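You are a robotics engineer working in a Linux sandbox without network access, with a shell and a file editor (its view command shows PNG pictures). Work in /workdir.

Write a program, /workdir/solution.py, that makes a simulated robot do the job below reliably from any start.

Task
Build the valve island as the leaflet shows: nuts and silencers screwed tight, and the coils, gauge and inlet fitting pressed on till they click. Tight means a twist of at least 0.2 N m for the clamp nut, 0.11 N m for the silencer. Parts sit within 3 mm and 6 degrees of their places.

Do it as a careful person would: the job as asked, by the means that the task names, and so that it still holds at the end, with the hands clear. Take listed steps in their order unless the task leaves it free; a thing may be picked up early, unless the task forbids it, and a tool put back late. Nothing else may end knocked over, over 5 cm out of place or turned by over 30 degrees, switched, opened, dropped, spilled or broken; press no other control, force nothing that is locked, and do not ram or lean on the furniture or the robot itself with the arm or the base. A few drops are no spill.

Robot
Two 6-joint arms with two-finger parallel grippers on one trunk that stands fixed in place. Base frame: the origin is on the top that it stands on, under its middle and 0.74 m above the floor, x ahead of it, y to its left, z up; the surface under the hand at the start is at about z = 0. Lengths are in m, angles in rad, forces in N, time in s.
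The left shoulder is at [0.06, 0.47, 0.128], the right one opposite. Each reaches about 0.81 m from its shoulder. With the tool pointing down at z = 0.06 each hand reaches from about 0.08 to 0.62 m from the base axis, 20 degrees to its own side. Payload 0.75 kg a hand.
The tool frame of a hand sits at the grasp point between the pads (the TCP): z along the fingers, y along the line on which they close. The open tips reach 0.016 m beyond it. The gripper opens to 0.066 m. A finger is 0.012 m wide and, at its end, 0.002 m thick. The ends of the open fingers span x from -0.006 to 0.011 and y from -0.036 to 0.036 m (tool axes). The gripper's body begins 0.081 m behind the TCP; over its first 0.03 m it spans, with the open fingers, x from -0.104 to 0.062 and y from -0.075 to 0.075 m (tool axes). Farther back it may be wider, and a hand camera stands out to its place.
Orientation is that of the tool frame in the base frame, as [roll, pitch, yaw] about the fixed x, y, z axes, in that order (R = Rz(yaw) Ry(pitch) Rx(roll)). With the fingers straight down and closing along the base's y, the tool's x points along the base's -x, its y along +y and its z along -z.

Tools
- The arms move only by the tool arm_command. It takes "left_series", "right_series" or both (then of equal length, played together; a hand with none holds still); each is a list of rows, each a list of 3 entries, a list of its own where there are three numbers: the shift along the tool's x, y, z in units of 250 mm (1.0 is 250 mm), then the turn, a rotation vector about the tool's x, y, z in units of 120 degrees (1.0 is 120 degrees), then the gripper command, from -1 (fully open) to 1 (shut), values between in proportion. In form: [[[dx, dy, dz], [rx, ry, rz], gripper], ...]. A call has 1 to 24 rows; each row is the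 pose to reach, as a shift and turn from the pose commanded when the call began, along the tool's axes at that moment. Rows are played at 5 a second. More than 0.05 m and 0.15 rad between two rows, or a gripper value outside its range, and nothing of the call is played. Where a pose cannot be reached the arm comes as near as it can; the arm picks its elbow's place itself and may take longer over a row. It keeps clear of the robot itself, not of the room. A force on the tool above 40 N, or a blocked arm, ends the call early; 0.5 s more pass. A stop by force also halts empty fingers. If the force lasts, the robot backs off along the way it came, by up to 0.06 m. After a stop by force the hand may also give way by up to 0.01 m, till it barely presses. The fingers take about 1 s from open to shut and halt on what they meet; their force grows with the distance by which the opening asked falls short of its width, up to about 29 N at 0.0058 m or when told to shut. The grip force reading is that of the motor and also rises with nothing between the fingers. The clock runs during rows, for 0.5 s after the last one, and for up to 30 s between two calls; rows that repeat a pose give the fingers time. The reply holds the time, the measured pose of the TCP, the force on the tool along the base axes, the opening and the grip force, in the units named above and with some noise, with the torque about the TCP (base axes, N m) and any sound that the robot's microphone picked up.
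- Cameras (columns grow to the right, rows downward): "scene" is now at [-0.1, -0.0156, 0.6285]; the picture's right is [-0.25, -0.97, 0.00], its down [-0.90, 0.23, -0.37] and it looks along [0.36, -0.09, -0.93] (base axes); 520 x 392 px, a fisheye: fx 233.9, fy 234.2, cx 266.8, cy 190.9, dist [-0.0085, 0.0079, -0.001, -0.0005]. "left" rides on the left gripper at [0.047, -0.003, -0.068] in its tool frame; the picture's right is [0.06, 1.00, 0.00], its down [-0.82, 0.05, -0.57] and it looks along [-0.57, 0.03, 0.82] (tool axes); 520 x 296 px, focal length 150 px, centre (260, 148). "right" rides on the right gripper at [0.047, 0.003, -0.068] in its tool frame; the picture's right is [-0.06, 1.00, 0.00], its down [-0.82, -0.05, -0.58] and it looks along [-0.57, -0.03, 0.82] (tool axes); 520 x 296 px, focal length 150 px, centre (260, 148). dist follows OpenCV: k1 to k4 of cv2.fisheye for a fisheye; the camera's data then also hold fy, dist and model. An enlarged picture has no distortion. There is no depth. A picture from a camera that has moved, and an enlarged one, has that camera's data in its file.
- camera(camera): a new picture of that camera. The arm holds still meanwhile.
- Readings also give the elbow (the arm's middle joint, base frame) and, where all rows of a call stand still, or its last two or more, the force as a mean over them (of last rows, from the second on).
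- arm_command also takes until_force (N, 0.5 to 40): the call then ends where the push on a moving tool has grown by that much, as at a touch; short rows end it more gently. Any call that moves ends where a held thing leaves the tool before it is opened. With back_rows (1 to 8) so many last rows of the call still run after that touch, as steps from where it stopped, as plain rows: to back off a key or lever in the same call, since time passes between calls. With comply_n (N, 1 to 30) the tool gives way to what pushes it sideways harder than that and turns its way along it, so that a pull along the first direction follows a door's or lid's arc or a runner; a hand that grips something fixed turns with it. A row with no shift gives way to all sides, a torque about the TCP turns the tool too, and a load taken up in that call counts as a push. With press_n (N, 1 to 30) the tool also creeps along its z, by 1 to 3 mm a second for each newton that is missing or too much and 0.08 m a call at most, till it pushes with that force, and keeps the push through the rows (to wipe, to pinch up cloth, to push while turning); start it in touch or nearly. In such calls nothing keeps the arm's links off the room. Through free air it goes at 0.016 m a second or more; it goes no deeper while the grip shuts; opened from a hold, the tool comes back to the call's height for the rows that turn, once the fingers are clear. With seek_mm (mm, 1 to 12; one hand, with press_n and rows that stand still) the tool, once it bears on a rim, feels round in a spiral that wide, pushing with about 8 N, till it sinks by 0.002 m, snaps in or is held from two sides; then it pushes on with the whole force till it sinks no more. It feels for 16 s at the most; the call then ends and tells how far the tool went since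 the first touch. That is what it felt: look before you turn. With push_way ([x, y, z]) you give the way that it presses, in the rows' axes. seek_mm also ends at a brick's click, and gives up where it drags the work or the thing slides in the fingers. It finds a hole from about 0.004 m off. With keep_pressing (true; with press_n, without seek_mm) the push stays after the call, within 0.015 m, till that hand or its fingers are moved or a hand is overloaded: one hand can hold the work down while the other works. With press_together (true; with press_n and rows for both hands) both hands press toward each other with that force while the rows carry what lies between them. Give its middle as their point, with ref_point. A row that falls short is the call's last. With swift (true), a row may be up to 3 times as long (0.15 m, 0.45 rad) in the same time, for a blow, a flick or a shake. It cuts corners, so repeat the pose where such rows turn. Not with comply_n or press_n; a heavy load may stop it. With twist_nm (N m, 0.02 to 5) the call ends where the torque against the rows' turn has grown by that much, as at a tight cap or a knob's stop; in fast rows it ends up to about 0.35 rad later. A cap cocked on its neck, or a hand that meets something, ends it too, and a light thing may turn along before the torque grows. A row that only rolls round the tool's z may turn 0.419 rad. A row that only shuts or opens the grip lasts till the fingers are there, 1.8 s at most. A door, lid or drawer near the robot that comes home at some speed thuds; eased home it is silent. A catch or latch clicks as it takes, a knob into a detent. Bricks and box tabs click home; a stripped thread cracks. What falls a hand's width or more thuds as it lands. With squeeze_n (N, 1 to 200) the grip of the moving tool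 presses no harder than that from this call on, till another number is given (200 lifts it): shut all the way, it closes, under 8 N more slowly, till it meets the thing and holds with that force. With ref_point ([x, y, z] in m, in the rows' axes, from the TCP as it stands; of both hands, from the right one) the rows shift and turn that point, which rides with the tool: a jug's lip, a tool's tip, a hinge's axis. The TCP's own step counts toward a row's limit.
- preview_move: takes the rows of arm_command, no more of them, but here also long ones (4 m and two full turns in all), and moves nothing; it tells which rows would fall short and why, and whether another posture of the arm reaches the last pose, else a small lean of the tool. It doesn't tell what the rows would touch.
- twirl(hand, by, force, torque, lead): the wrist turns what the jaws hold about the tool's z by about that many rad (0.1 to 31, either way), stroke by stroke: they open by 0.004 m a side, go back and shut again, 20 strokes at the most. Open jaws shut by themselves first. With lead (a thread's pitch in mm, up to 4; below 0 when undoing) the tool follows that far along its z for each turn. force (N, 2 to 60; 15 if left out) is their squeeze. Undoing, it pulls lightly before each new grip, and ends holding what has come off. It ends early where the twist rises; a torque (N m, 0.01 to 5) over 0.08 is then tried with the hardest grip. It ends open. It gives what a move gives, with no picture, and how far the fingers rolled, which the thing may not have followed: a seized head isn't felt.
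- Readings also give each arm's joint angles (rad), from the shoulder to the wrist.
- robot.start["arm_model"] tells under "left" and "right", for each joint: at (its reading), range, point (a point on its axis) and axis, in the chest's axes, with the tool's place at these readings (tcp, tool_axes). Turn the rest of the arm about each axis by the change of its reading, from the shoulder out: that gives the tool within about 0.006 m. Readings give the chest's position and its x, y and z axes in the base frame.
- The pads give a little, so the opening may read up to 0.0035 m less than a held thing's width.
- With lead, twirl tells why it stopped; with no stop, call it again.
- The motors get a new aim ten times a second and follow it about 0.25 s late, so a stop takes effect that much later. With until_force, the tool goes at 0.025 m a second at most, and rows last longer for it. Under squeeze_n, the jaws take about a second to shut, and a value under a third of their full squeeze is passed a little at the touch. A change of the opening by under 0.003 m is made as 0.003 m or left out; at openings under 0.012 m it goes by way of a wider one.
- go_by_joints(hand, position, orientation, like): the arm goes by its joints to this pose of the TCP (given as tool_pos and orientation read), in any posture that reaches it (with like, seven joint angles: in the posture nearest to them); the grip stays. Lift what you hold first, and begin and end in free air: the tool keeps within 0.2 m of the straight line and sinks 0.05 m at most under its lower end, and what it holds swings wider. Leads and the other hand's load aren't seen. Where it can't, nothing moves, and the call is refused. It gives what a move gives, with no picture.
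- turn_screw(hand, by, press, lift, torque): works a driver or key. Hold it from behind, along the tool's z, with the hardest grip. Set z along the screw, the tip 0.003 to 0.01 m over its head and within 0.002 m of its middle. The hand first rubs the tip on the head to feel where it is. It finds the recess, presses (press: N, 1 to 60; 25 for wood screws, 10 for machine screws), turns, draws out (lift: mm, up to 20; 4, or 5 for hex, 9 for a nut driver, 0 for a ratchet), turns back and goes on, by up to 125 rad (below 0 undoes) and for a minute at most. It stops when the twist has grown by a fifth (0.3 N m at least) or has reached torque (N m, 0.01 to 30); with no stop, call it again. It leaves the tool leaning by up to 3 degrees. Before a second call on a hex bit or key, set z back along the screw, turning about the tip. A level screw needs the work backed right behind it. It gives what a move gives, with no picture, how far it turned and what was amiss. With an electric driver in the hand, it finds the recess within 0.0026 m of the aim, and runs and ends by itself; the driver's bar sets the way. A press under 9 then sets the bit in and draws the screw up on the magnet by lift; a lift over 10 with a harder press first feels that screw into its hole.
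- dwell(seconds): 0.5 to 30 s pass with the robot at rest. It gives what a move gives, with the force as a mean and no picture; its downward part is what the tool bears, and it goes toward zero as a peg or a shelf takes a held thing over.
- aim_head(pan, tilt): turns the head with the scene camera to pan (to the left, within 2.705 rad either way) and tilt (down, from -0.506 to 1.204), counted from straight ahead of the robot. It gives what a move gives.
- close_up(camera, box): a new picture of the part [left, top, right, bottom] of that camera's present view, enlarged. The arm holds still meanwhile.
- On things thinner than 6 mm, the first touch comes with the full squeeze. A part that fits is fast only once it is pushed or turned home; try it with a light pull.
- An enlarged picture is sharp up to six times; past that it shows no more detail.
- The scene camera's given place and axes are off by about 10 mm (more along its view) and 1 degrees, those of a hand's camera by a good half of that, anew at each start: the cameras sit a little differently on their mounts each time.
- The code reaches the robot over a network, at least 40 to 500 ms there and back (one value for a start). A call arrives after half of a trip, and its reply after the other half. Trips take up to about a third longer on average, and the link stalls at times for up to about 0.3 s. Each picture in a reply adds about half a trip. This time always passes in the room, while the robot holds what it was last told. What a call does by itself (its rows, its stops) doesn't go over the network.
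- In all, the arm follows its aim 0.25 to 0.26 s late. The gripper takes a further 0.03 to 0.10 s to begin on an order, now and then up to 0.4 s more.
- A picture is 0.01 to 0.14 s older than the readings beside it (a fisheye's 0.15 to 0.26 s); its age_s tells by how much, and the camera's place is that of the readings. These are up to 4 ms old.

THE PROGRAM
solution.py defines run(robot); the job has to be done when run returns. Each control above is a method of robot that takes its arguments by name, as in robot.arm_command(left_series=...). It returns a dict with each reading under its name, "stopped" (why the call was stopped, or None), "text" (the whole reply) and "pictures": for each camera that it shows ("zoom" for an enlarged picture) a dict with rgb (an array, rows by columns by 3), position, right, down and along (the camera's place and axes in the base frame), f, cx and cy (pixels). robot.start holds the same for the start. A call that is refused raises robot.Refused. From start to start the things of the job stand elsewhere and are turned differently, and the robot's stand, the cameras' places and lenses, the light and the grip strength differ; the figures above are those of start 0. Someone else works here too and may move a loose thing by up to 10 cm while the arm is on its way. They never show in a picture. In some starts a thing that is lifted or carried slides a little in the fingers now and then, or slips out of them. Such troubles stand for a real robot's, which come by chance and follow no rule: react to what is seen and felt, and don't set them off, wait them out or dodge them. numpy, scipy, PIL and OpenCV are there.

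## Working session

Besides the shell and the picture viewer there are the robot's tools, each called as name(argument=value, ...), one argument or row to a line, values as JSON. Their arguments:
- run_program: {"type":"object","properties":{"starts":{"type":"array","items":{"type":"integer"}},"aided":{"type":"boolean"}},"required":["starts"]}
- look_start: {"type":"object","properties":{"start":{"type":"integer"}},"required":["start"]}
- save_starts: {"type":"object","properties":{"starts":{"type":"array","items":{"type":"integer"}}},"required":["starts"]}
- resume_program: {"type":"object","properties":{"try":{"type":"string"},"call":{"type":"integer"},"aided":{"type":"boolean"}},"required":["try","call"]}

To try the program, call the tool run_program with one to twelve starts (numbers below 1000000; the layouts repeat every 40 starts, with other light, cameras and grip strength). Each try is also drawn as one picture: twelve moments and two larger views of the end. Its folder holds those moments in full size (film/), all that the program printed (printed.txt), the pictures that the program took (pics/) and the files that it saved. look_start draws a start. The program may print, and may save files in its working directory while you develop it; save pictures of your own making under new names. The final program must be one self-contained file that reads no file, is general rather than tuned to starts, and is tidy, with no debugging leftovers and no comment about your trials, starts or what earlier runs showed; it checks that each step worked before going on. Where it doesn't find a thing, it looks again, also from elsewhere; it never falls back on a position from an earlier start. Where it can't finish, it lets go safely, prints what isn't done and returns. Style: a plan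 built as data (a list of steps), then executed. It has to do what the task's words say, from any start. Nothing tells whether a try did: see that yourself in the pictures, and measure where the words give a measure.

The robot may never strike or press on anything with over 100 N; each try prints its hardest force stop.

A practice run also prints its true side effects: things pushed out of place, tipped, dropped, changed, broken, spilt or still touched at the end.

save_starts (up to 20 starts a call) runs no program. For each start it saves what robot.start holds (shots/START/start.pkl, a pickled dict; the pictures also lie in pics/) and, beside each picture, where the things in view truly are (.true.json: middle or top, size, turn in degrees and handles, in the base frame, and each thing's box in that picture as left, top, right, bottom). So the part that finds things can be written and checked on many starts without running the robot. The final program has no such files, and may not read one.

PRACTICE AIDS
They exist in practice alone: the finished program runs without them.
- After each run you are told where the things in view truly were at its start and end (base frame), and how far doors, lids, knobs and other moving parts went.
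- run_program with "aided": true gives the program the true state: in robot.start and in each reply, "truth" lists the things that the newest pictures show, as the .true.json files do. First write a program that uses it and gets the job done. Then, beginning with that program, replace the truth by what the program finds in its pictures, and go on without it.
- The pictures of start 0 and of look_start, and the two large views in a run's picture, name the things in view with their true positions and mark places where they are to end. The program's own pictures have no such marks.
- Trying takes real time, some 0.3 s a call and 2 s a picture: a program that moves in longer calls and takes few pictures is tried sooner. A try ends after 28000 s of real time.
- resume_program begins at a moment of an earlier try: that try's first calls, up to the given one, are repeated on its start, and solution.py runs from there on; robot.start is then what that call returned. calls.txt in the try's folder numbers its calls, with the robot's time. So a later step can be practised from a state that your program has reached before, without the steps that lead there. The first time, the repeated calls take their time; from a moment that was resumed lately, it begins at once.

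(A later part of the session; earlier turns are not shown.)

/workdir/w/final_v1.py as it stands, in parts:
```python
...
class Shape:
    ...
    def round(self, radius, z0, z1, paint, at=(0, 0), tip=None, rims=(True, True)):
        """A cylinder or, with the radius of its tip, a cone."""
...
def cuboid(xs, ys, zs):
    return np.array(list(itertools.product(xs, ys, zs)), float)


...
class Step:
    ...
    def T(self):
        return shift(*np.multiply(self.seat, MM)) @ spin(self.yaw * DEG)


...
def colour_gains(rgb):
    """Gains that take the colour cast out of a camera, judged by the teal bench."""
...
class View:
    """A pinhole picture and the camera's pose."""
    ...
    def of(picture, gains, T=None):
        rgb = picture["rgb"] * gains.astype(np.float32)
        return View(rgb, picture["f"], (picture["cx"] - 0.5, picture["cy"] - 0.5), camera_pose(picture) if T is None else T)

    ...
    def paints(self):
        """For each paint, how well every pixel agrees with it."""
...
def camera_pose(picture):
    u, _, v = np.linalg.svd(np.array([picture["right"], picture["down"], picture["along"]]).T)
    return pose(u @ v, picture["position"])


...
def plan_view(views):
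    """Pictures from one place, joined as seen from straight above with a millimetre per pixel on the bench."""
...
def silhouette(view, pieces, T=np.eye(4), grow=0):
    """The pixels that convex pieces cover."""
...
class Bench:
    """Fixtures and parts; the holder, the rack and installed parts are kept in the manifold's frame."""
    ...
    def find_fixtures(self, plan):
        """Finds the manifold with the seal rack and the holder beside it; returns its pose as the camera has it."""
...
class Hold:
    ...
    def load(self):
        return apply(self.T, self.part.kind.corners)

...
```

View /workdir/runs/041_start110/film.png

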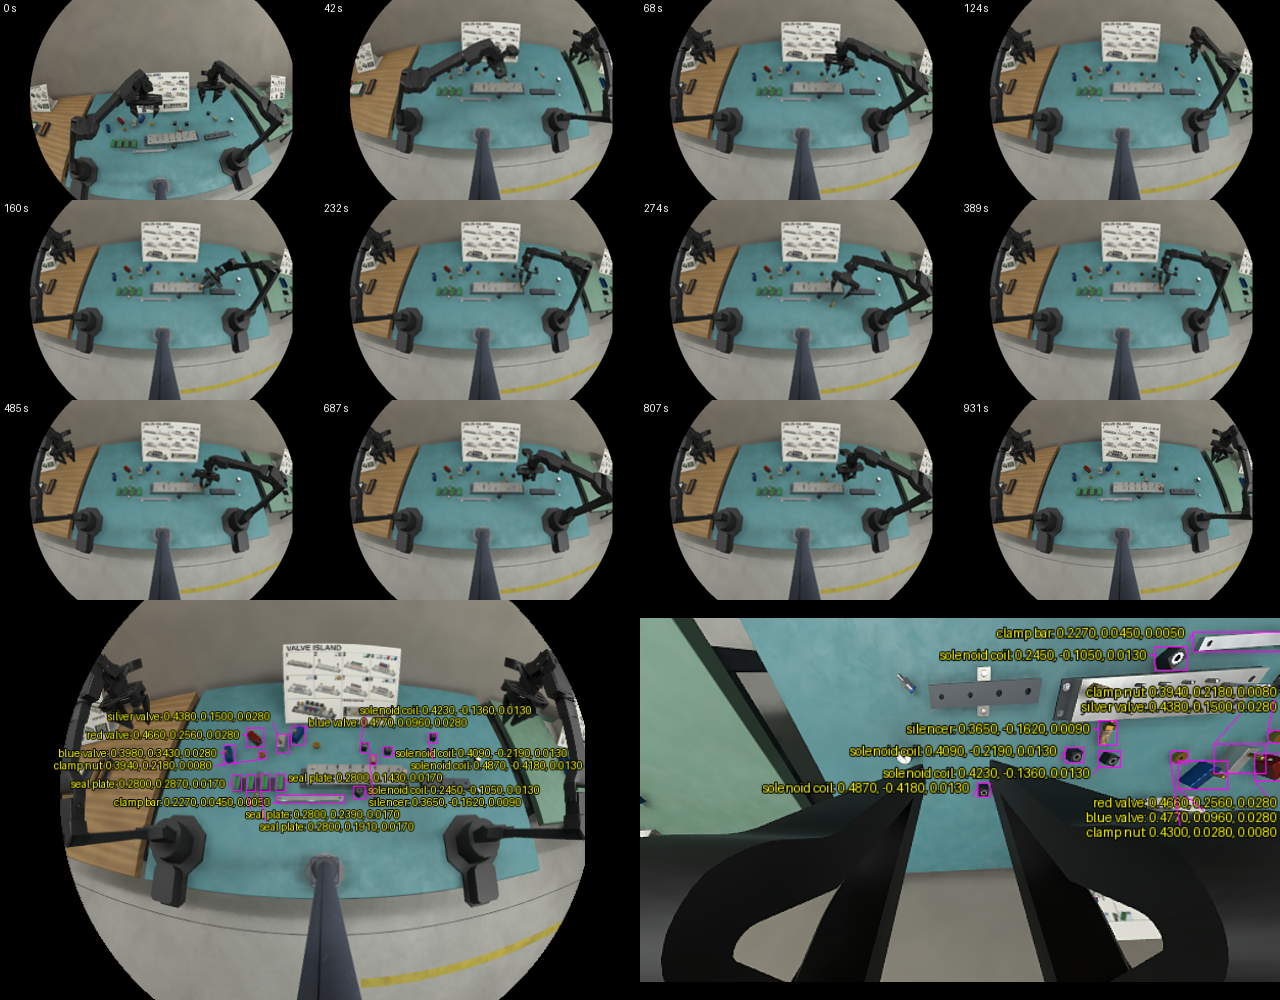

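```bash
cd /workdir && sed -n '/^def reach_costs/,$p' src/70_planning.py | head -5; grep -n "^def \|^class " src/70_planning.py; sed -n 141,363p src/70_planning.py
```

```text
def reach_costs(arms, grasps, spot, finish=None):
    """For each arm and grasp, how awkward it is to hold the part at a spot, apart from the things around it."""
    T = spot.T @ grasps.T
    lean, roll = np.arccos(np.clip(-T[:, 2, 2], -1, 1)), np.abs(T[:, 2, 1])
    lowest = (T[:, 2, :3] @ hand_corners(0).T).min(1) + T[:, 2, 3] - roll * grasps.width / 2
18:class Grasps:
54:class Spot:
63:class Hop:
73:class Hold:
95:class Surroundings:
157:def own_room(T):
166:def blindness(T, spot):
176:def reach_costs(arms, grasps, spot, finish=None):
191:class Routes:
219:def grasps_for(part, hold):
231:def plan_hop(arms, bench, part, step, banned=(), earlier=None, hold=None):
284:def drag_holds(part):
303:def plan_drag(arms, bench, part, banned):
329:def times_refused(banned, arm, T):
333:def safe_way(arm, bench, goal, load):
    def free_poses(self, kind):
        """Poses in which a part may be put down for a new hold; the first spots suit both arms."""
        flat = cKDTree(self.cloud[self.cloud[:, 2] < 0.2, :2])
        grid = cuboid(np.arange(0.09, 0.52, 0.01), np.arange(-0.36, 0.37, 0.01), (0,))
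        far = np.max([np.linalg.norm((grid - shoulder)[:, :2], axis=1) for shoulder in SHOULDERS.values()], 0)
        merit, spots = np.minimum(flat.query(grid[:, :2])[0], kind.radius + 0.04) - 0.03 * far, []
        for limit in (0.56, 0.56, 0.58, 0.58, 0.6, 0.63, 1, 1, 1):
            at = grid[(merit - (far > limit)).argmax()]
            merit[np.linalg.norm(grid - at, axis=1) < 0.05] = -1
            for down, yaw in itertools.product(kind.rests[:3], np.arange(12) * 30 * DEG):
                T = kind.resting(down, yaw, at)
                if flat.query(apply(T, kind.cloud[::5])[:, :2])[0].min() > 0.012:
                    spots.append(T)
        return spots


def own_room(T):
    """How far a hand at these poses stays from the robot's own feet and trunk."""
    points = HAND_POINTS @ T[..., :3, :3].swapaxes(-1, -2) + T[..., None, :3, 3]
    radius = np.hypot(points[..., 0] - SHOULDERS["left"][0], np.abs(points[..., 1]) - SHOULDERS["left"][1])
    feet = np.min([np.maximum(radius - width, points[..., 2] - top) for width, top in FOOT_STEPS], 0)
    trunk = np.hypot(points[..., 0] - np.minimum(0.028 - 0.39 * points[..., 2], 0.01), points[..., 1]) - 0.037
    return np.minimum(feet, trunk).min(-1)


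def blindness(T, spot):
    """For tool poses at a spot on the manifold, how poor the camera's view of that place is."""
    local = np.einsum("nji,nmj->nmi", T[:, :3, :3], spot.landmarks - EZ * spot.slide - T[:, None, :3, 3])
    x, y, z = np.moveaxis(apply(inv(HAND_CAMERA), local), -1, 0)
    in_sight = (np.abs(x) < 1.6 * z) & (y > -0.95 * z) & (y < 0.33 * np.abs(x) - 0.15 * z)
    share = np.average(in_sight, 1, 1 / (0.04 + np.linalg.norm(spot.landmarks - spot.T[:3, 3], axis=1)) ** 2)
    slope = np.arccos(np.clip(T[:, 2, :3] @ TO_CAMERA, -1, 1))
    return 4 * ramp(slope, 0.55, 1.4) + 2.5 * ramp(share, 0.5, 0.1)


def reach_costs(arms, grasps, spot, finish=None):
    """For each arm and grasp, how awkward it is to hold the part at a spot, apart from the things around it."""
    T = spot.T @ grasps.T
    lean, roll = np.arccos(np.clip(-T[:, 2, 2], -1, 1)), np.abs(T[:, 2, 1])
    lowest = (T[:, 2, :3] @ hand_corners(0).T).min(1) + T[:, 2, 3] - roll * grasps.width / 2
    use = (lean < 62 * DEG) & (roll < 0.3) & (lowest > 0) & (grasps.slant <= MOST_SLANT[finish])
    T, lean, roll, costs = T[use], lean[use], roll[use], np.full((len(arms), len(use)), np.inf, np.float32)
    plain = 1.2 * lean ** 2 + 0.6 * lean + 3 * roll + grasps.cost[use] / 2 + (blindness(T, spot) if spot.slide else 0)
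    for row, arm in zip(costs, arms):
        row[use] = arm.effort(np.array([T, shift(z=spot.slide + 0.04 if spot.slide else LOOK_HEIGHT) @ T])).max(0) + plain
        if finish == "screw":
            row[use] += 0.4 * np.abs(np.nan_to_num(arm.solve(T)[:, 5]) + 2)
    return costs.ravel()


class Routes:
    """The cheapest ways on to a seat for each hold; of the spots the first are seats, the rest way stations."""

    def __init__(self, costs, seats):
        self.useful = np.flatnonzero(np.isfinite(costs).any(0))
        self.seats, table = seats, costs[:, self.useful].T.copy()
        self.levels = [(table[:, :seats].min(1), table[:, :seats].argmin(1), None)]
        stations = table[:, seats:]
        for _ in range(3 if stations.size else 0):
            onward = stations + self.levels[-1][0][:, None]
            via = stations + onward.min(0) + REGRASP_COST
            self.levels.append((via.min(1), seats + via.argmin(1), onward.argmin(0)))
        self.to_go = np.full(costs.shape[1], np.inf)
        self.to_go[self.useful] = np.min([level[0] for level in self.levels], 0)

    def chain(self, hold):
        """The (spot, hold) pairs at which the part is put down and taken up again on the way."""
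        row, pairs = np.searchsorted(self.useful, hold), []
        depth = np.argmin([level[0][row] for level in self.levels])
        for _, spots, next_rows in self.levels[depth::-1]:
            spot = spots[row]
            pairs.append((spot, self.useful[row]))
            if next_rows is not None:
                row = next_rows[spot - self.seats]
                pairs.append((spot, self.useful[row]))
        return pairs


def grasps_for(part, hold):
    """The part's grasps, with those of a round part turned to suit the way it lies or is held."""
    roll = 0.0
    if part.kind.shape.rolls and hold is not None:
        closing, fingers = inv(hold.T)[:2, 1:3].T
        roll = np.arctan2(closing[1], closing[0]) + np.pi * (closing[0] * fingers[1] < closing[1] * fingers[0])
    elif part.kind.shape.rolls and abs(part.T[2, 2]) < 0.98:
        roll = np.arctan2(part.T[2, 0], -part.T[2, 1])
    grasps = GRASPS[part.kind].turned(spin(roll))
    return (grasps if hold is None else grasps.plus(hold)), roll


def plan_hop(arms, bench, part, step, banned=(), earlier=None, hold=None):
    """The first pick and place on the best way that takes a part, which may be in a hand already, to its seat."""
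    (grasps, roll), around, seat = grasps_for(part, hold), Surroundings(bench, part), bench.manifold @ step.T
    count, here, landmarks = len(grasps.T), Spot(part.T), apply(bench.manifold, LANDMARKS)
    goals = [part.kind.nearest(seat, part.T)] if part.fast and not step.thread else [seat @ S for S in part.kind.symmetries]
    spots = [Spot(T, step.slide * MM, True, landmarks) for T in goals]
    seats, costs = len(spots), np.array([reach_costs(arms, grasps, spot, step.finish) for spot in spots])
    picks, checked, favoured = reach_costs(arms, grasps, here), set(), np.zeros(len(arms) * count, bool)
    if earlier is not None:
        alike = np.einsum("nij,ij->n", grasps.T[:, :3, :3], earlier.grasp[:3, :3]) > 2.9
        favoured = np.concatenate([alike & (arm is earlier.arm) for arm in arms])
        picks += 2.5 * ~favoured
    if hold is not None:
        present = (arms.index(hold.arm) + 1) * count - 1 - np.arange(len(FALLS))
        picks[:], picks[present] = np.inf, 0
        checked.update((None, column) for column in present)

    def surcharge(index, column):
        """What obstacles and earlier mishaps add to the cost of a hold at a spot; it is charged once."""
        if (index, column) in checked:
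            return 0.0
        checked.add((index, column))
        arm, k = arms[column // count], column % count
        T = (here if index is None else spots[index]).T @ grasps.T[k]
        opening = grasps.width[k] + (3 if index is not None and index < seats else 6) * MM
        return 5 * times_refused(banned, arm, T) + around.crowding(arm, T, opening, index is None and favoured[column])

    routes, direct = Routes(costs, seats), not part.fast
    while True:
        column = (picks + routes.to_go).argmin()
        total = picks[column] + routes.to_go[column]
        if direct and total > REGRASP_COST:
            stations = [Spot(T @ spin(-roll)) for T in around.free_poses(part.kind)]
            stations += [Spot(seat @ spin(k * 15 * DEG), step.slide * MM, False, landmarks) for k in range(24 * step.in_port)]
            spots, direct = spots + stations, False
            costs = np.vstack([costs] + [reach_costs(arms, grasps, s) + 1.5 * (s.slide == 0) for s in stations])
            routes = Routes(costs, seats)
        elif not np.isfinite(total):
            raise Setback(f"no hand can bring the {part.kind.name} to its place")
        elif (None, column) not in checked:
            picks[column] += surcharge(None, column)
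        else:
            chain = routes.chain(column)
            extras = [surcharge(*pair) for pair in chain]
            if sum(extras) < 0.3:
                arm, k = divmod(column, count)
                DEV.say("hop", part.kind.name, arms[arm].side, "cost", total, "legs", len(chain) // 2 + 1, "slant", grasps.slant[k] / DEG, "checked", len(checked), DEV.mmdeg(part.T), "->", DEV.mmdeg(spots[chain[0][0]].T))  #dev
                return Hop(arms[arm], grasps.T[k], grasps.width[k], spots[chain[0][0]], total)
            for pair, extra in zip(chain, extras):
                costs[pair] += extra
            routes = Routes(costs, seats)


def drag_holds(part):
    """Tool poses, openings and costs for dragging a part: pinched as it lies, or with the fingertips on its top."""
    body, rows = apply(part.T, part.kind.cloud), []
    spread, floor = (body - part.middle) * (1, 1, 0), body[:, 2].min()
    length = np.linalg.eigh(spread.T @ spread)[1][:, -1]
    for share, yaw, lean in itertools.product((0, 0.55, -0.55), np.arange(24) * 15 * DEG, (0, 0.3, -0.3, 0.6, -0.6, 0.85, -0.85)):
        offset, R, cost = length * share * (spread @ length).max(), pointing_down(yaw, lean), 4 * abs(share) + lean ** 2
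        tip = R @ (FINGERTIPS - EX * 5.2 * MM * np.sign(np.round(R[2, 0], 3)))
        top = np.r_[(part.middle + offset)[:2], body[np.linalg.norm(spread - offset, axis=1) < 5 * MM, 2].max(initial=0)]
        rows.append((pose(R, top + EZ * MM - tip), DRAG_OPENING, cost + 2 + 80 * top[2]))
        depth = max(top[2] - 0.018, floor + 2 * MM)
        across = (body - top)[(np.abs((body - top) @ np.cross(R[:, 1], EZ)) < 0.015) & (body[:, 2] > depth - 2 * MM)] @ R[:, 1]
        if len(across) and np.ptp(across) < 0.045:
            place = top + R[:, 1] * (across.min() + across.max()) / 2 - R @ (PAD_MIDDLE, 0, 0.011)
            place[2] = depth - tip[2]
            rows.append((pose(R, place), np.ptp(across) + 0.008, cost + 40 * np.ptp(across)))
    return (np.array(column) for column in zip(*rows))


def plan_drag(arms, bench, part, banned):
    """An arm, the pose and opening with which it takes hold of a part, and a way along which it drags it into the open."""
    around, all_things, body = Surroundings(bench, part), Surroundings(bench), apply(part.T, part.kind.cloud[::3])
    (poses, openings, plain), options = drag_holds(part), []
    for way in DRAG_LENGTH * circle(24):
        room = [around.tree.query(body + way * share)[0].min() for share in (0, 0.15, 0.4, 0.7, 1)]
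        ends = shift(*way) @ poses
        for arm in arms if min(room) > min(room[0], 4 * MM) - MM else []:
            costs = plain + 4 * ramp(room[-1], 0.035, 0) + 4 * ramp(own_room(ends), 0.06, 0)
            costs += arm.effort(np.array([poses, shift(z=LOOK_HEIGHT) @ poses, ends])).max(0)
            options += [(costs[k], arm, k, way) for k in np.flatnonzero(np.isfinite(costs))]

    @functools.cache
    def surcharge(arm, k):
        return all_things.crowding(arm, poses[k], openings[k]) + 5 * times_refused(banned, arm, poses[k])

    best, choice = np.inf, None
    for cost, arm, k, way in sorted(options, key=lambda option: option[0]):
        if cost < best and cost + surcharge(arm, k) < best - 0.5:
            total = cost + surcharge(arm, k) + max(around.crowding(arm, shift(*(way * share)) @ poses[k], openings[k]) for share in (0.5, 1))
            if total < best:
                best, choice = total, (arm, poses[k], openings[k], way)
    DEV.say("drag", part.kind.name, best, choice and (choice[0].side, DEV.mmdeg(choice[1]), choice[2] / MM, choice[3] / MM))  #dev
    return choice


def times_refused(banned, arm, T):
    return sum(who is arm and norm((T - U)[:3, 3]) < 0.02 and gap(T, U)[1] < 20 * DEG for who, U in banned)


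def safe_way(arm, bench, goal, load):
    """Joint readings that lead up, across and down to a pose; load holds points that ride with the tool."""
    points = np.vstack([hand_corners(FULL_OPENING), load])

    def raised(T, from_trunk=0.0):
        T = shift(z=max(0.0, TRAVEL_HEIGHT - apply(T, points)[:, 2].min())) @ T
        for _ in range(25):
            (outward, radius), q = arm.outward(T), arm.solve(T)
            if radius < 0.165:
                T = shift(*((0.17 - radius) * outward)) @ T
            elif norm(T[:2, 3]) < from_trunk:
                T = shift(0.015) @ T
            elif np.isnan(q).any() or q[2] < 0.45 or q[4] > JOINT_HIGH[4] - 0.08:
                T = pose(rot(np.cross(outward, EZ) * 3 * DEG) @ T[:3, :3], T[:3, 3] + EZ * MM)
            elif distance_to(bench.leaflet.solid, apply(T, points)).min() < 0.012:
                T = shift(*(0.01 * EZ - 0.012 * outward)) @ T
            else:
                break
        return T

    start = arm.tool
    if norm((start - goal)[:2, 3]) < 0.015 and gap(start, goal)[1] < 12 * DEG:
        return arm.straight(start, goal)
    up, down = raised(start), raised(goal)
    a, b = arm.solve(up), arm.solve(down)
    count = int(max(np.abs(b - a).max() / 0.3, gap(up, down)[0] / 0.085)) + 1
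    berth = min(norm(up[:2, 3]) - MM, norm(down[:2, 3]) - MM, 0.19)
    across = [arm.solve(raised(arm.tool_at(a + (b - a) * k / count), berth)) for k in range(1, count + 1)]
    if np.isnan(across).any():
        raise Setback(f"there is no way there for the {arm.side} arm")
    return arm.straight(start, up) + across + (arm.straight(down, goal) if gap(down, goal)[0] > MM else [])
```

```bash
cd /workdir && ls runs/041_start110/pics | head -30; ls runs/041_start110/pics | wc -l; cat src/50_bench.py | grep -v '#dev$'
```

```text
000_left.json
000_left.png
000_right.json
000_right.png
000_scene.json
000_scene.png
005_scene.json
005_scene.png
006_zoom.json
006_zoom.png
007_zoom.json
007_zoom.png
008_zoom.json
008_zoom.png
009_zoom.json
009_zoom.png
010_zoom.json
010_zoom.png
011_zoom.json
011_zoom.png
012_zoom.json
012_zoom.png
013_zoom.json
013_zoom.png
016_left.json
016_left.png
019_left.json
019_left.png
022_left.json
022_left.png
306

# ---------------------------------------------------------------- the bench as it is believed to be

SHOULDERS = {"left": np.array([0.06, 0.47, 0.128]), "right": np.array([0.06, -0.47, 0.128])}
FROM_ABOVE = np.array([[0.0, -1, 0], [-1, 0, 0], [0, 0, -1]])
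PLAN_CORNER, PLAN_SIZE = np.array([0.76, 0.78]), (1560, 880)
LEAST_SCORE = 0.5


def robot_shape():
    feet = Shape(8).round(53, 0, 12, BLACK).round(42, 12, 60, BLACK)
    for shoulder in SHOULDERS.values():
        feet.round(106, 0, 3, BLACK, shoulder[:2] / MM).round(65, 3, 86, BLACK, shoulder[:2] / MM)
        feet.round(38, 86, 165, BLACK, shoulder[:2] / MM)
        feet.box((110, 110), 0, 70, BLACK, shoulder[:2] / MM - (130, 0))
    return Shape.union([(feet, np.eye(4)), (Shape(8).round(26, 50, 520, BLACK), spin(-14 * DEG, EY))])


ROBOT = robot_shape()
STRAY = Shape(4).round(10, 0, 20, BLACK)


def plan_view(views):
    """Pictures from one place, joined as seen from straight above with a millimetre per pixel on the bench."""
    eye = views[0].eye
    centre = (PLAN_CORNER - eye[:2])[::-1] / MM
    rgb = np.full((*PLAN_SIZE[::-1], 3), np.nan, np.float32)
    for view in views:
        inner = View(view.rgb[2:-2, 2:-2], view.f, view.centre - 2, view.T)
        tile = inner.turned(FROM_ABOVE, eye[2] / MM, centre, PLAN_SIZE).rgb
        rgb = np.where(np.isnan(rgb), tile, rgb)
    return View(rgb, eye[2] / MM, centre, pose(FROM_ABOVE, eye))


def silhouette(view, pieces, T=np.eye(4), grow=0):
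    """The pixels that convex pieces cover."""
    mask = np.zeros(view.rgb.shape[:2], np.uint8)
    for corners in pieces:
        uv = view.project(apply(T, corners))
        uv = uv[(np.abs(uv) < 9e3).all(1)]
        if len(uv) > 2:
            hull = cv2.convexHull(np.rint(uv).astype(np.int32))
            cv2.fillConvexPoly(mask, hull, 1)
            if grow:
                cv2.polylines(mask, [hull], True, 1, 2 * grow)
    return mask > 0


def bench_top(plan):
    """The pixels within the outline of the bench's teal top, and those of them that show something else."""
    red, blue, light = chroma(plan.rgb)
    teal, top = (red < -0.19) & (np.abs(blue) < 0.16), np.zeros(light.shape, np.uint8)
    patches = blobs(opened(teal & (light > 45), 9), 1500)
    if patches:
        cv2.fillConvexPoly(top, cv2.convexHull(np.vstack(patches).astype(np.int32)), 1)
        teal &= light > 0.45 * np.median(light[teal])
    top = (cv2.erode(top, np.ones((7, 7))) > 0) & np.isfinite(light)
    return top, top & ~teal


def blobs(mask, least):
    """The connected patches of a mask as arrays of pixels, largest first."""
    count, labels, stats, _ = cv2.connectedComponentsWithStats(mask.astype(np.uint8))
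    patches = []
    for i in sorted(range(1, count), key=lambda i: -stats[i, 4]):
        x, y, w, h, area = stats[i]
        if area >= least:
            patches.append(np.argwhere(labels[y:y + h, x:x + w] == i)[:, ::-1] + (x, y))
    return patches


def opened(mask, width):
    return cv2.morphologyEx(mask.astype(np.uint8), cv2.MORPH_OPEN, np.ones((width, width), np.uint8)) > 0


def closed(mask, width):
    return cv2.morphologyEx(mask.astype(np.uint8), cv2.MORPH_CLOSE, np.ones((width, width), np.uint8)) > 0


def levelled(T, height):
    return pose(rot(EZ * np.arctan2(T[1, 0], T[0, 0])), (T[0, 3], T[1, 3], height))


class Bench:
    """Fixtures and parts; the holder, the rack and installed parts are kept in the manifold's frame."""

    def __init__(self):
        self.manifold = self.holder = self.rack = None
        self.leaflet = Shape()
        self.loose, self.installed = [], []
        self.refuted = []       # (kind, place) where a close look showed no such part
        self.strays = []        # places of things that were noticed but not recognised

    def fixtures(self):
        return [(MANIFOLD, self.manifold), (HOLDER, self.manifold @ self.holder), (RACK, self.manifold @ self.rack)]

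    def members(self, without=None):
        """Everything but the robot's arms, as (shape, pose) pairs."""
        return (self.fixtures() + [(ROBOT, np.eye(4)), (self.leaflet, np.eye(4))]
                + [(STRAY, shift(*place)) for place in self.strays]
                + [(p.kind.shape, p.T) for p in self.loose if p is not without]
                + [(p.kind.shape, self.manifold @ p.T) for p in self.installed if p is not without])

    def solids(self, near, reach, without=None, skip=None):
        """The pieces that may hide something near a point."""
        solids = np.concatenate([moved_solids(s.solid, T) for s, T in self.members(without) if s is not skip])
        return solids[(solids[..., :3] @ near - solids[..., 3]).max(1) < reach]

    def cloud(self, without=None):
        return np.vstack([apply(T, shape.cloud) for shape, T in self.members(without)])

    def missing(self):
        """How many parts of each kind are not accounted for."""
        return {kind: sum(step.kind is kind and not step.again for step in PLAN) - sum(p.kind is kind for p in self.installed + self.loose)
                for kind in KINDS.values()}

    def take_back(self, step):
        """Books the part on a step's seat as one that is to be worked on."""
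        part = min(self.installed, key=lambda p: gap(p.T, step.T)[0])
        self.installed.remove(part)
        self.loose.append(Part(part.kind, self.manifold @ part.T, fast=True))
        return self.loose[-1]

    def island(self):
        """The manifold with what is installed on it, as one shape."""
        return Shape.union([(MANIFOLD, np.eye(4))] + [(p.kind.shape, p.T) for p in self.installed])

    def floors(self, place_at):
        """The heights of the tops that a thing may rest on; place_at tells where it is if it is at a given height."""
        tops, heights = self.fixtures() + [(ledge, self.manifold) for ledge in LEDGES], {0.0}
        tops += [(p.kind.shape, self.manifold @ p.T) for p in self.installed if p.kind.turns <= 2]
        for shape, T in tops:
            height = apply(T, shape.pieces[0])[:, 2].max()
            if distance_to(shape.solid[:1], apply(inv(T), [place_at(height + 8 * MM) - EZ * 12 * MM]))[0] < 8 * MM:
                heights.add(round(height, 3))
        return sorted(heights, reverse=True)

    def floors_for(self, part):
        """The heights that a part may rest at, with the believed one first unless that is in the air."""
        floors, believed = self.floors(lambda z: np.r_[part.middle[:2], z]), part.kind.lowest(part.T)
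        return [believed] * bool(believed < floors[0] + 0.025) + [floor for floor in floors if abs(floor - believed) > 5 * MM]

    def find_fixtures(self, plan):
        """Finds the manifold with the seal rack and the holder beside it; returns its pose as the camera has it."""
        steel, fits = closed(plan.paints[STEEL] > 0.5, 3), []
        for patch in blobs(opened(steel, 29), 9000) + blobs(opened(steel, 9), 9000):
            middle, size, angle = cv2.minAreaRect(patch.astype(np.float32))
            if 250 < max(size) < 450 and 50 < min(size) < 170:
                yaw = -np.pi / 2 - angle * DEG + np.pi / 2 * (size[0] < size[1])
                spot = plan.hit(middle, MANIFOLD_TOP * MM)
                for half in (0, np.pi):
                    poses = [pose(rot(EZ * (yaw + half + k * DEG)), spot) for k in range(-9, 10)]
                    fit = locate([plan], MANIFOLD, np.zeros(3), poses, 0.05, 2 * MM, 3 * ON_SUPPORT, finest=1.2)
                    seals = silhouette(plan, [cuboid((-0.45, -0.18), (-0.08, 0.08), (0,))], fit.T)
                    fits.append((fit.score + 0.1 * ramp((plan.paints[GREEN][seals] > 0.5).sum(), 500, 2000), fit.T))
        if not fits or max(score for score, _ in fits) < LEAST_SCORE:
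            return None
        T = max(fits, key=lambda item: item[0])[1]
        for name, shape, side, top in (("holder", HOLDER, 1, HOLDER_TOP), ("rack", RACK, -1, RACK_TOP)):
            guess = T @ shift(side * 0.315, -0.02, (top - MANIFOLD_TOP) * MM)
            fit = locate([plan], shape, np.zeros(3), [guess], 0.06, 2 * MM, 4 * ON_SUPPORT, finest=1.2)
            moved = norm((fit.T - guess)[:2, 3]) > 0.02 and abs((fit.T - guess)[2, 3]) < 6 * MM and fit.score > LEAST_SCORE + 0.1
            setattr(self, name, inv(T) @ (fit.T if moved else guess))
        self.manifold = np.eye(4)
        whole = Shape.union(self.fixtures())
        seen = refine([plan], whole, T, (10, 7, 5, 3, 2, 1.2), [0.02] * 3 + [1.5 * DEG] * 2 + [1], pivot=np.zeros(3)).T
        self.manifold = levelled(seen, MANIFOLD_TOP * MM)
        return seen

    def find_leaflet(self, plan):
        """The leaflet leans back from its foot; it counts as a wall that is somewhat steeper."""
        pale = closed(plan.paints[STEEL] * (plan.rgb[..., 1] > 110) > 0.5, 5)
        pale = opened(pale, 7) & bench_top(plan)[0] & ~silhouette(plan, MANIFOLD.pieces, self.manifold, 10)
        for patch in blobs(pale, 10000)[:1]:
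            hull = cv2.approxPolyDP(cv2.convexHull(patch.astype(np.int32)), 8, True)[:, 0]
            corners = np.array([plan.hit(pixel, 0) for pixel in hull])
            sides = [(a, b) for a, b in zip(corners, np.roll(corners, -1, 0)) if norm(b - a) > 0.2]
            if sides:
                a, b = min(sides, key=lambda side: norm(side[0] + side[1]))
                back = unit(np.cross(b - a, EZ))
                back *= np.sign(back @ a)
                up = np.cos(15 * DEG) * EZ + np.sin(15 * DEG) * back
                wall = Shape(10).box((max(norm(b - a) / MM, 430), 10), 0, 320, STEEL, (0, 4))
                self.leaflet = Shape.union([(wall, pose(np.c_[np.cross(back, EZ), np.cross(up, np.cross(back, EZ)), up], (a + b) / 2))])

    def find_parts(self, plan, view, covered=()):
        """Adds the missing parts that a picture shows; returns where it shows other things that lie about.

        plan is the picture as seen from above; covered holds convex pieces that block the view.
        """
        top, other = bench_top(plan)
        furniture = ROBOT.pieces + self.leaflet.pieces + list(covered)
        free, clear = (top & ~silhouette(plan, furniture, grow=grow) for grow in (3, 16))
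        for part in self.loose + [Part(p.kind, self.manifold @ p.T) for p in self.installed]:
            free &= ~silhouette(plan, part.kind.shape.pieces, part.T, 3)
        plain = ~silhouette(plan, Shape.union(self.fixtures()).pieces, grow=2)
        deck = silhouette(plan, [cuboid((-0.153, 0.153), (-0.032, 0.032), (0,))], self.manifold)
        things = (other & plain) | (plan.paints[:BLACK] > 0.5).any(0) | opened(deck & (plan.paints[BLACK] > 0.7), 13)
        tried = []
        for stage in range(4):
            wanted, candidates = self.missing(), []
            leftovers = [patch.mean(0) for patch in lumps(things & free & clear)]
            for kind in (k for k in KINDS.values() if wanted[k] > 0):
                for pixel in seeds((plan.paints[kind.paint] > 0.5) & things & free, kind) if stage < 2 else leftovers:
                    if not any(k is kind and again == (stage == 3) and norm(pixel - p) < 5 for k, p, again in tried):
                        tried.append((kind, pixel, stage == 3))
                        candidates += self.guesses(view, kind, view.project(plan.hit(pixel, 0)), tumbled=stage == 3)
            while candidates:
                merits = [merit_of(plan, part, things & free, plain & free) if wanted[part.kind] > 0 else 0 for part in candidates]
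                part = candidates[np.argmax(merits)]
                if max(merits) < LEAST_SCORE - 0.06 * (stage > 1):
                    break
                self.loose.append(part)
                wanted[part.kind] -= 1
                free &= ~silhouette(plan, part.kind.shape.pieces, part.T, 3)
                candidates = [p for p, merit in zip(candidates, merits) if merit > 0.3 and p is not part]
        return [plan.hit(patch.mean(0), 0.01) * (1, 1, 0) for patch in lumps(things & free & clear)]

    def guesses(self, view, kind, pixel, tumbled):
        """The best fits of a part at a pixel, one for each support that it may lie on."""
        parts = []
        for floor, reach in itertools.product(self.floors(functools.partial(view.hit, pixel)), {0.019, max(0.45 * kind.radius, 0.019)}):
            blockers = self.solids(view.hit(pixel, floor), 0.07 + kind.radius)
            search = locate_tumbled if tumbled else locate_resting
            fit = search([view], kind, pixel, floor, reach, blockers, 1.2)
            sight = apply(fit.T, kind.centre) - view.eye
            T = shift(*(sight * (floor - kind.lowest(fit.T)) / sight[2])) @ fit.T
            buried = (distance_to(blockers, apply(T, kind.cloud[::7]) + EZ * 3 * MM) < -2 * MM).mean() > 0.15
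            middle = apply(T, kind.centre)
            if not (buried or on_robot(middle) or any(k is kind and norm(middle - place) < 0.012 for k, place in self.refuted)):
                parts.append(Part(kind, T, fit.score))
        return parts


def on_robot(point):
    """Whether what seems to lie at a point must be a piece of the robot's feet or trunk."""
    return np.hypot(max(point[0], 0), point[1]) < 0.07 or any(norm((point - s)[:2]) < 0.103 for s in SHOULDERS.values())


def merit_of(plan, part, things, plain):
    """A fit's score, corrected by how well the part's outline matches what lies on the bench."""
    uv = plan.project(apply(part.T, part.kind.corners))
    (left, top), (right, bottom) = np.clip([uv.min(0) - 8, uv.max(0) + 8], 0, plan.size).astype(int)
    window = np.s_[top:bottom, left:right]
    if part.score < 0.3 or min(right - left, bottom - top) < 12:
        return 0.0
    crop = View(plan.rgb[window], plan.f, plan.centre - (left, top), plan.T)
    inside, near = (silhouette(crop, part.kind.shape.pieces, part.T, grow) for grow in (0, 5))
    common = (inside & things[window]).sum()
    if common < (0.3 - 0.22 * ramp(part.score, 0.55, 0.65)) * inside.sum() + 1:
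        return 0.0
    skin = visible(part.kind.shape, part.T, plan)[1]
    x, y = np.clip(np.rint(plan.project(apply(part.T, skin[:, :3]))), 0, plan.size - 1).astype(int).T
    agreement = np.average(things[y, x] | ~plain[y, x], weights=skin[:, 3]) * common / (near & things[window]).sum()
    return part.score + 0.4 * (agreement - 0.75) + 0.04 * np.log(part.kind.radius / 0.025)


def lumps(mask):
    """The patches of a mask that are about the size of a part."""
    return [patch for patch in blobs(opened(mask, 6), 110) if len(patch) < 5000][:12]


def seeds(mask, kind):
    """Pixels around which a part of this kind may lie, from the patches of its colour."""
    mask = opened(closed(mask, 3), 2 if kind.area < 200 else 4)
    pixels = []
    for patch in blobs(mask, 0.25 * kind.area):
        length = max(cv2.minAreaRect(patch.astype(np.float32))[1]) * MM
        if len(patch) > 12 * kind.area or length < 0.4 * kind.radius * (kind.area > 200):
            continue
        groups = [patch]
        if length > 3 * kind.radius:
            along = (patch - patch.mean(0)) @ np.linalg.svd(patch - patch.mean(0), full_matrices=False)[2][0]
            groups = np.array_split(patch[np.argsort(along)], 2)
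        pixels += [group.mean(0) for group in groups]
    return pixels[:14]
```

```bash
cd /workdir && cat runs/041_start110/pics/006_zoom.json; echo; ls w/*.py | tr '\n' ' '; cat > w/fx.py <<'E'
import sys,json,glob,re,numpy as np
from PIL import Image
from multiprocessing import Pool
import importlib.util
sp=importlib.util.spec_from_file_location('S',sys.argv[1]); S=importlib.util.module_from_spec(sp); sys.modules['S']=S; sp.loader.exec_module(S)
def pic(p):
    j=json.load(open(p[:-4]+'.json')); j['rgb']=np.array(Image.open(p).convert('RGB')); return j
def plan_of(d):
    g=S.colour_gains(pic(d+'/pics/000_scene.png')['rgb'])
    ps=[pic(p) for p in sorted(glob.glob(d+'/pics/*_zoom.png'))[:8]]
    return S.plan_view([S.View.of(p,g,S.camera_pose(p)) for p in ps])
def one(d):
    try: plan=plan_of(d)
    except Exception as e: return d+' '+repr(e)
    log=[]; orig=S.locate
    def loc(v,shape,*a,**k):
        f=orig(v,shape,*a,**k)
        if shape is S.MANIFOLD:
            seals=S.silhouette(plan,[S.cuboid((-0.45,-0.18),(-0.08,0.08),(0,))],f.T)
            log.append(f"{np.degrees(np.arctan2(f.T[1,0],f.T[0,0])):.0f}:{f.score:.2f}/g{(plan.paints[S.GREEN][seals]>0.5).sum()}")
        else: log.append(f"[{f.score:.2f}]")
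        return f
    S.locate=loc; b=S.Bench(); T=b.find_fixtures(plan); S.locate=orig
    return f"{d[-12:]} {None if T is None else (np.round(T[:3,3]*1e3),round(np.degrees(np.arctan2(T[1,0],T[0,0]))))} {' '.join(log)}"
if __name__=='__main__':
    ds=[d for a in sys.argv[2:] for d in sorted(glob.glob('/workdir/runs/'+a+'*'))]
    with Pool(6) as P:
        for r in P.imap(one,ds): print(r)
E
nproc; time python3 w/fx.py w/final_v1.py 041
```

```text
{"position": [-0.09, 0.0001, 0.6347], "right": [0.0012, -1.0, 0.0], "down": [-0.891, -0.0011, -0.4541], "along": [0.4541, 0.0006, -0.891], "f": 754.5, "cx": 506.8, "cy": 140.1, "age_s": 0.176}
w/ba.py w/ba2.py w/barx.py w/base.py w/bolt.py w/c1.py w/c2.py w/cal1.py w/cal2.py w/cal3.py w/cal4.py w/cal5.py w/cal6.py w/cfg.py w/cl.py w/dbg.py w/e22.py w/e23.py w/e24.py w/e25.py w/e26.py w/e27.py w/e28.py w/e29.py w/e30.py w/e31.py w/e32.py w/e33.py w/e40.py w/e41.py w/e42.py w/e43.py w/e44.py w/e45.py w/e46.py w/e47.py w/e48.py w/e49.py w/e50.py w/e51.py w/ed.py w/exp1.py w/f1.py w/f2.py w/f3.py w/f4.py w/final_v1.py w/fit.py w/full.py w/g1.py w/g2.py w/gal.py w/ins.py w/j1.py w/kfit.py w/kin0.py w/lay.py w/lib.py w/lm.py w/me.py w/mkb.py w/mont.py w/ng.py w/ng2.py w/nut.py w/off.py w/p1.py w/p2.py w/p3.py w/p4.py w/p5.py w/pf.py w/q1.py w/res.py w/room.py w/rs.py w/rw.py w/s1.py w/s2.py w/sh.py w/sur.py w/sv.py w/sv1.py w/sv2.py w/sv3.py w/sv4.py w/sv5.py w/t1.py w/t2.py w/t3.py w/t4.py w/t5.py w/t6.py w/t7.py w/t8.py w/t9.py w/top.py w/tr.py w/tr2.py w/tt.py w/unused.py w/v1.py w/v2.py w/v3.py w/v4.py w/v5.py w/v6.py w/v7.py w/vis0.py w/why.py w/x1.py w/x10.py w/x11.py w/x12.py w/x13.py w/x14.py w/x15.py w/x2.py w/x3.py w/x4.py w/x5.py w/x6.py w/xc.py 2
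041_start104 (array([297., -46.,  22.]), -91) -90:0.74/g6341 89:0.69/g0 -90:0.45/g0 90:0.40/g0 -91:0.74/g6341 89:0.69/g0 -91:0.47/g0 90:0.40/g0 [0.81] [0.48]
041_start105 (array([296., -82.,  45.]), -90) -90:0.78/g7019 90:0.71/g0 -89:0.46/g0 91:0.41/g0 -90:0.77/g7019 90:0.71/g0 -91:0.21/g0 87:0.25/g0 [0.71] [0.48]
041_start106 (array([ 309., -119.,   44.]), -91) -91:0.76/g6670 89:0.69/g0 -90:0.35/g0 90:0.34/g0 -90:0.42/g0 89:0.41/g0 -91:0.75/g6670 89:0.69/g0 [0.78] [0.50]
041_start107 (array([300., -95.,  14.]), -91) -90:0.82/g5973 90:0.74/g0 -90:0.42/g0 90:0.39/g0 -89:0.47/g0 91:0.41/g0 -90:0.82/g5973 90:0.74/g0 -79:0.15/g0 100:0.13/g0 -90:0.19/g0 88:0.18/g0 [0.74] [0.50]
041_start108 (array([302.,  -2.,  57.]), -91) -91:0.61/g7508 89:0.56/g0 -90:0.38/g0 91:0.33/g0 -86:0.26/g0 93:0.27/g0 -83:0.14/g0 88:0.15/g0 [0.78] [0.49]
041_start109 (array([240., -48.,  24.]), -90) -91:0.59/g6095 91:0.54/g0 -91:0.59/g6095 91:0.54/g0 [0.85] [0.52]
041_start110 (array([303., -95.,   6.]), 90) -91:0.57/g6139 91:0.68/g0 -90:0.46/g0 90:0.43/g0 -90:0.43/g0 90:0.38/g0 -91:0.58/g6139 90:0.57/g0 -83:0.28/g0 90:0.30/g0 [0.32] [0.65]
041_start111 (array([261.,  50.,  41.]), -90) -90:0.75/g6988 90:0.68/g0 -90:0.75/g6988 90:0.68/g0 [0.80] [0.48]
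041_start112 (array([ 302., -142.,   19.]), -91) -90:0.77/g6222 90:0.69/g0 -90:0.42/g0 90:0.38/g0 -90:0.50/g0 91:0.42/g0 -90:0.77/g6222 90:0.69/g0 -94:0.19/g0 83:0.16/g0 [0.63] [0.47]
041_start113 (array([241.,  15.,  37.]), -90) -89:0.76/g6780 91:0.68/g0 -89:0.76/g6780 91:0.68/g0 -46:0.11/g0 131:0.11/g0 -82:0.18/g0 90:0.17/g208 [0.71] [0.48]
041_start114 (array([259.,  93.,  26.]), -91) -90:0.76/g6661 90:0.70/g0 -80:0.23/g0 100:0.20/g0 -90:0.76/g6661 90:0.70/g0 [0.78] [0.49]
041_start115 (array([ 252., -100.,   26.]), -90) -89:0.80/g6276 90:0.72/g0 -89:0.80/g6276 90:0.72/g0 -89:0.20/g0 87:0.15/g0 [0.84] [0.51]
real	0m29.129s
user	0m53.579s
sys	0m2.012s
```

```bash
cd /workdir && grep -n "ON_SUPPORT =" src/*; sed -n '/^def refine/,/^def locate_resting/p' src/40_vision.py | grep -v '#dev$'
```

```text
src/40_vision.py:282:ON_SUPPORT = np.array([0.05, 0.05, 2 * MM, 1.2 * DEG, 1.2 * DEG, 1.0])
def refine(views, shape, T, reaches, spread=LOOSE, blockers=NO_SOLIDS, pivot=None, expected=None):
    """Moves a shape until its edges lie on those of the pictures, which share one camera pose.

    reaches are search widths in mm; spread tells how far the pose may stray from the expected one,
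    along and about the axes in which the camera's pose is given; pivot is a point of the shape.
    """
    pivot = shape.edge[:, :3].mean(0) if pivot is None else pivot
    expected = T if expected is None else expected
    stiffness, information = np.diag(1 / np.asarray(spread) ** 2), np.zeros((6, 6))
    if shape.rolls:
        across = np.eye(3) - np.outer(T[:3, 2], T[:3, 2])
        stiffness[3:, 3:] = across @ stiffness[3:, 3:] @ across + 20 * np.eye(3)
    for stage, reach in enumerate(reaches):
        if stage in (0, 2):
            edges, skin = visible(shape, T, views[0], blockers)
        matches, middle = [], apply(T, pivot)
        for view in views:
            view = view.coarse(middle, reach * MM / 3.5)
            scale = view.scale(middle) * MM
            matches.append((view, max(1.5, reach * scale), np.hypot(0.4, 0.12 * scale), match_edges(view, T, edges, max(1.5, reach * scale))))
        for tightness in (0.6, 0.45, 0.33):
            middle = apply(T, pivot)
            information, pull = np.zeros((6, 6)), np.zeros(6)
            for view, width, noise, (used, target, normal, _, strength) in matches:
                points = apply(T, used[:, :3])
                local = (points - view.eye) @ view.T[:3, :3]
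                depth = np.maximum(local[:, 2:], 5e-3)
                error = ((view.project(points) - target) * normal).sum(1)
                way = np.c_[normal, -(normal * local[:, :2]).sum(1) / depth[:, 0]] * view.f / depth @ view.T[:3, :3].T
                J = np.c_[way, np.cross(points - middle, way)]
                weight = strength * used[:, 9] / 6 / noise ** 2 / (1 + (error / max(1.5 * noise, tightness * width)) ** 2) ** 2
                information += J.T * weight @ J
                pull += J.T @ (weight * error)
            stray = np.r_[middle - apply(expected, pivot), rotvec(T[:3, :3] @ expected[:3, :3].T)]
            step = -np.linalg.solve(information + stiffness, pull + stiffness @ stray)
            T = shift(*(middle + step[:3])) @ pose(rot(step[3:])) @ shift(*-middle) @ T
    fit = judge(views[-1], T, edges, skin, apply(T, pivot))
    fit.score *= 0.5 + 0.5 * ramp(fit.seen, 15, 70)
    fit.information = information
    return fit


def judge(view, T, edges, skin, middle):
    """How well a picture bears out a pose, by edges, by colour and by the lack of that colour all round."""
    view = view.coarse(middle, 0.35 * MM)
    slack = max(0.9, 0.45 * MM * view.scale(middle))
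    used, uv, normal, offset, strength = match_edges(view, T, edges, 2 * slack)
    pixels = view.project(apply(T, skin[:, :3]))
    shown = view.shows(pixels)
    if len(used) < 8:
        return Fit(T, 0.0)
    sharp = np.average(strength * np.exp(-0.5 * (offset / slack) ** 2), weights=used[:, 9])
    colour = np.average(view.paint_at(skin[shown, 4], pixels[shown]), weights=skin[shown, 3]) if shown.any() else 0
    border = np.abs(used[:, 6:9]).sum(1) > 0
    spill = np.average(view.paint_at(used[:, 10], uv + 3 * slack * normal), weights=used[:, 9] * border + 1e-9)
    return Fit(T, 0.6 * sharp + 0.4 * colour - 0.15 * spill, sharp, used[:, 9].sum())


def sweep(view, shape, poses, middle, reach, grain, blockers=NO_SOLIDS, best=5):
    """Slides each pose across the line of sight; returns the best as (score, pose, new line of sight)."""
    radius = max(np.linalg.norm(apply(poses[0], shape.edge[:, :3]) - middle, axis=1).max(), 0.01)
    steps = int(np.ceil(reach / grain))
    half = int(1.15 * radius / grain) + 4
    small = view.facing(middle, grain, half + steps)
    maps = np.concatenate([small.edge_maps(), small.paints]).astype(np.float32)
    windows = np.lib.stride_tricks.sliding_window_view(maps, (2 * steps + 1,) * 2, (1, 2))
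    found = []
    for T in poses:
        edges, skin = visible(shape, T, view, blockers, most=130)
        if len(edges) < 10 or not len(skin):
            continue
        uv, normal, border, _ = trace(small, T, edges)
        way = np.rint(np.arctan2(normal[:, 1], normal[:, 0]) * 8 / np.pi) % 8
        layers = np.r_[way, 8 + skin[:, 4], 8 + edges[border, 10]].astype(int)
        pixels = np.vstack([uv, small.project(apply(T, skin[:, :3])), (uv + 2.5 * normal)[border]])
        x, y = np.clip(np.rint(pixels - steps), 0, 2 * half).astype(int).T
        weights = np.concatenate([k * w / (w.sum() + 1e-9) for k, w in ((0.6, edges[:, 9]), (0.4, skin[:, 3]), (-0.15, edges[border, 9]))])
        scores = np.tensordot(weights.astype(np.float32), windows[layers, y, x], 1)
        row, column = np.unravel_index(scores.argmax(), scores.shape)
        found.append((scores.max(), T, small.ray((column + half, row + half))))
    return sorted(found, key=lambda item: -item[0])[:best]


ON_SUPPORT = np.array([0.05, 0.05, 2 * MM, 1.2 * DEG, 1.2 * DEG, 1.0])
LEANING = np.array([0.05, 0.05, 4 * MM, 12 * DEG, 12 * DEG, 1.0])


def locate(views, shape, pivot, poses, reach, grain, spread=ON_SUPPORT, blockers=NO_SOLIDS, best=5, finest=0.6, level=EZ):
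    """The best fit among poses that may each be off by the reach, within the plane whose normal is level."""
    middle = np.mean([apply(T, pivot) for T in poses], 0)
    fits, eye = [Fit(poses[0], 0.0)], views[0].eye
    for _, T, ray in sweep(views[0], shape, poses, middle, reach, grain, blockers, best):
        was = apply(T, pivot)
        ray = swing(unit(middle - eye), unit(ray)) @ (was - eye)
        move = eye + ray * ((was - eye) @ level) / (ray @ level + 1e-9) - was
        if norm(move) < 4 * reach + 0.01:
            reaches = np.geomspace(3 * grain / MM, finest, 4)
            fits.append(refine(views[-1:], shape, shift(*move) @ T, reaches, spread, blockers, pivot))
    if shape.rolls and len(fits) > 1:
        T = max(fits, key=lambda fit: fit.score).T
        fits += [refine(views[-1:], shape, T @ spin(k * 15 * DEG), reaches[1:], spread, blockers, pivot) for k in (-1, 1, 2)]
    return max(fits, key=lambda fit: fit.score)


def resting_poses(kind, view, pixel, floor, grain, rests):
    """Every way a part may rest on a level support with its middle at the pixel."""
    poses = []
    for down in rests:
        upright = abs(down[2]) > 0.999
        period = 2 * np.pi / (kind.turns if upright else 1 + kind.flips)
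        count = max(1, int(np.ceil(period * kind.radius / (4.5 * grain))))
        height = apply(kind.resting(down, 0, (0, 0, floor)), kind.centre)[2]
        spot = view.hit(pixel, height) * (1, 1, 0) + EZ * floor
        poses += [kind.resting(down, period * k / count, spot) for k in range(count)]
    return poses


def grain_for(kind):
    return max(0.9 * MM, kind.radius / 32)


def locate_resting(views, kind, pixel, floor, reach, blockers, finest=0.6):
```

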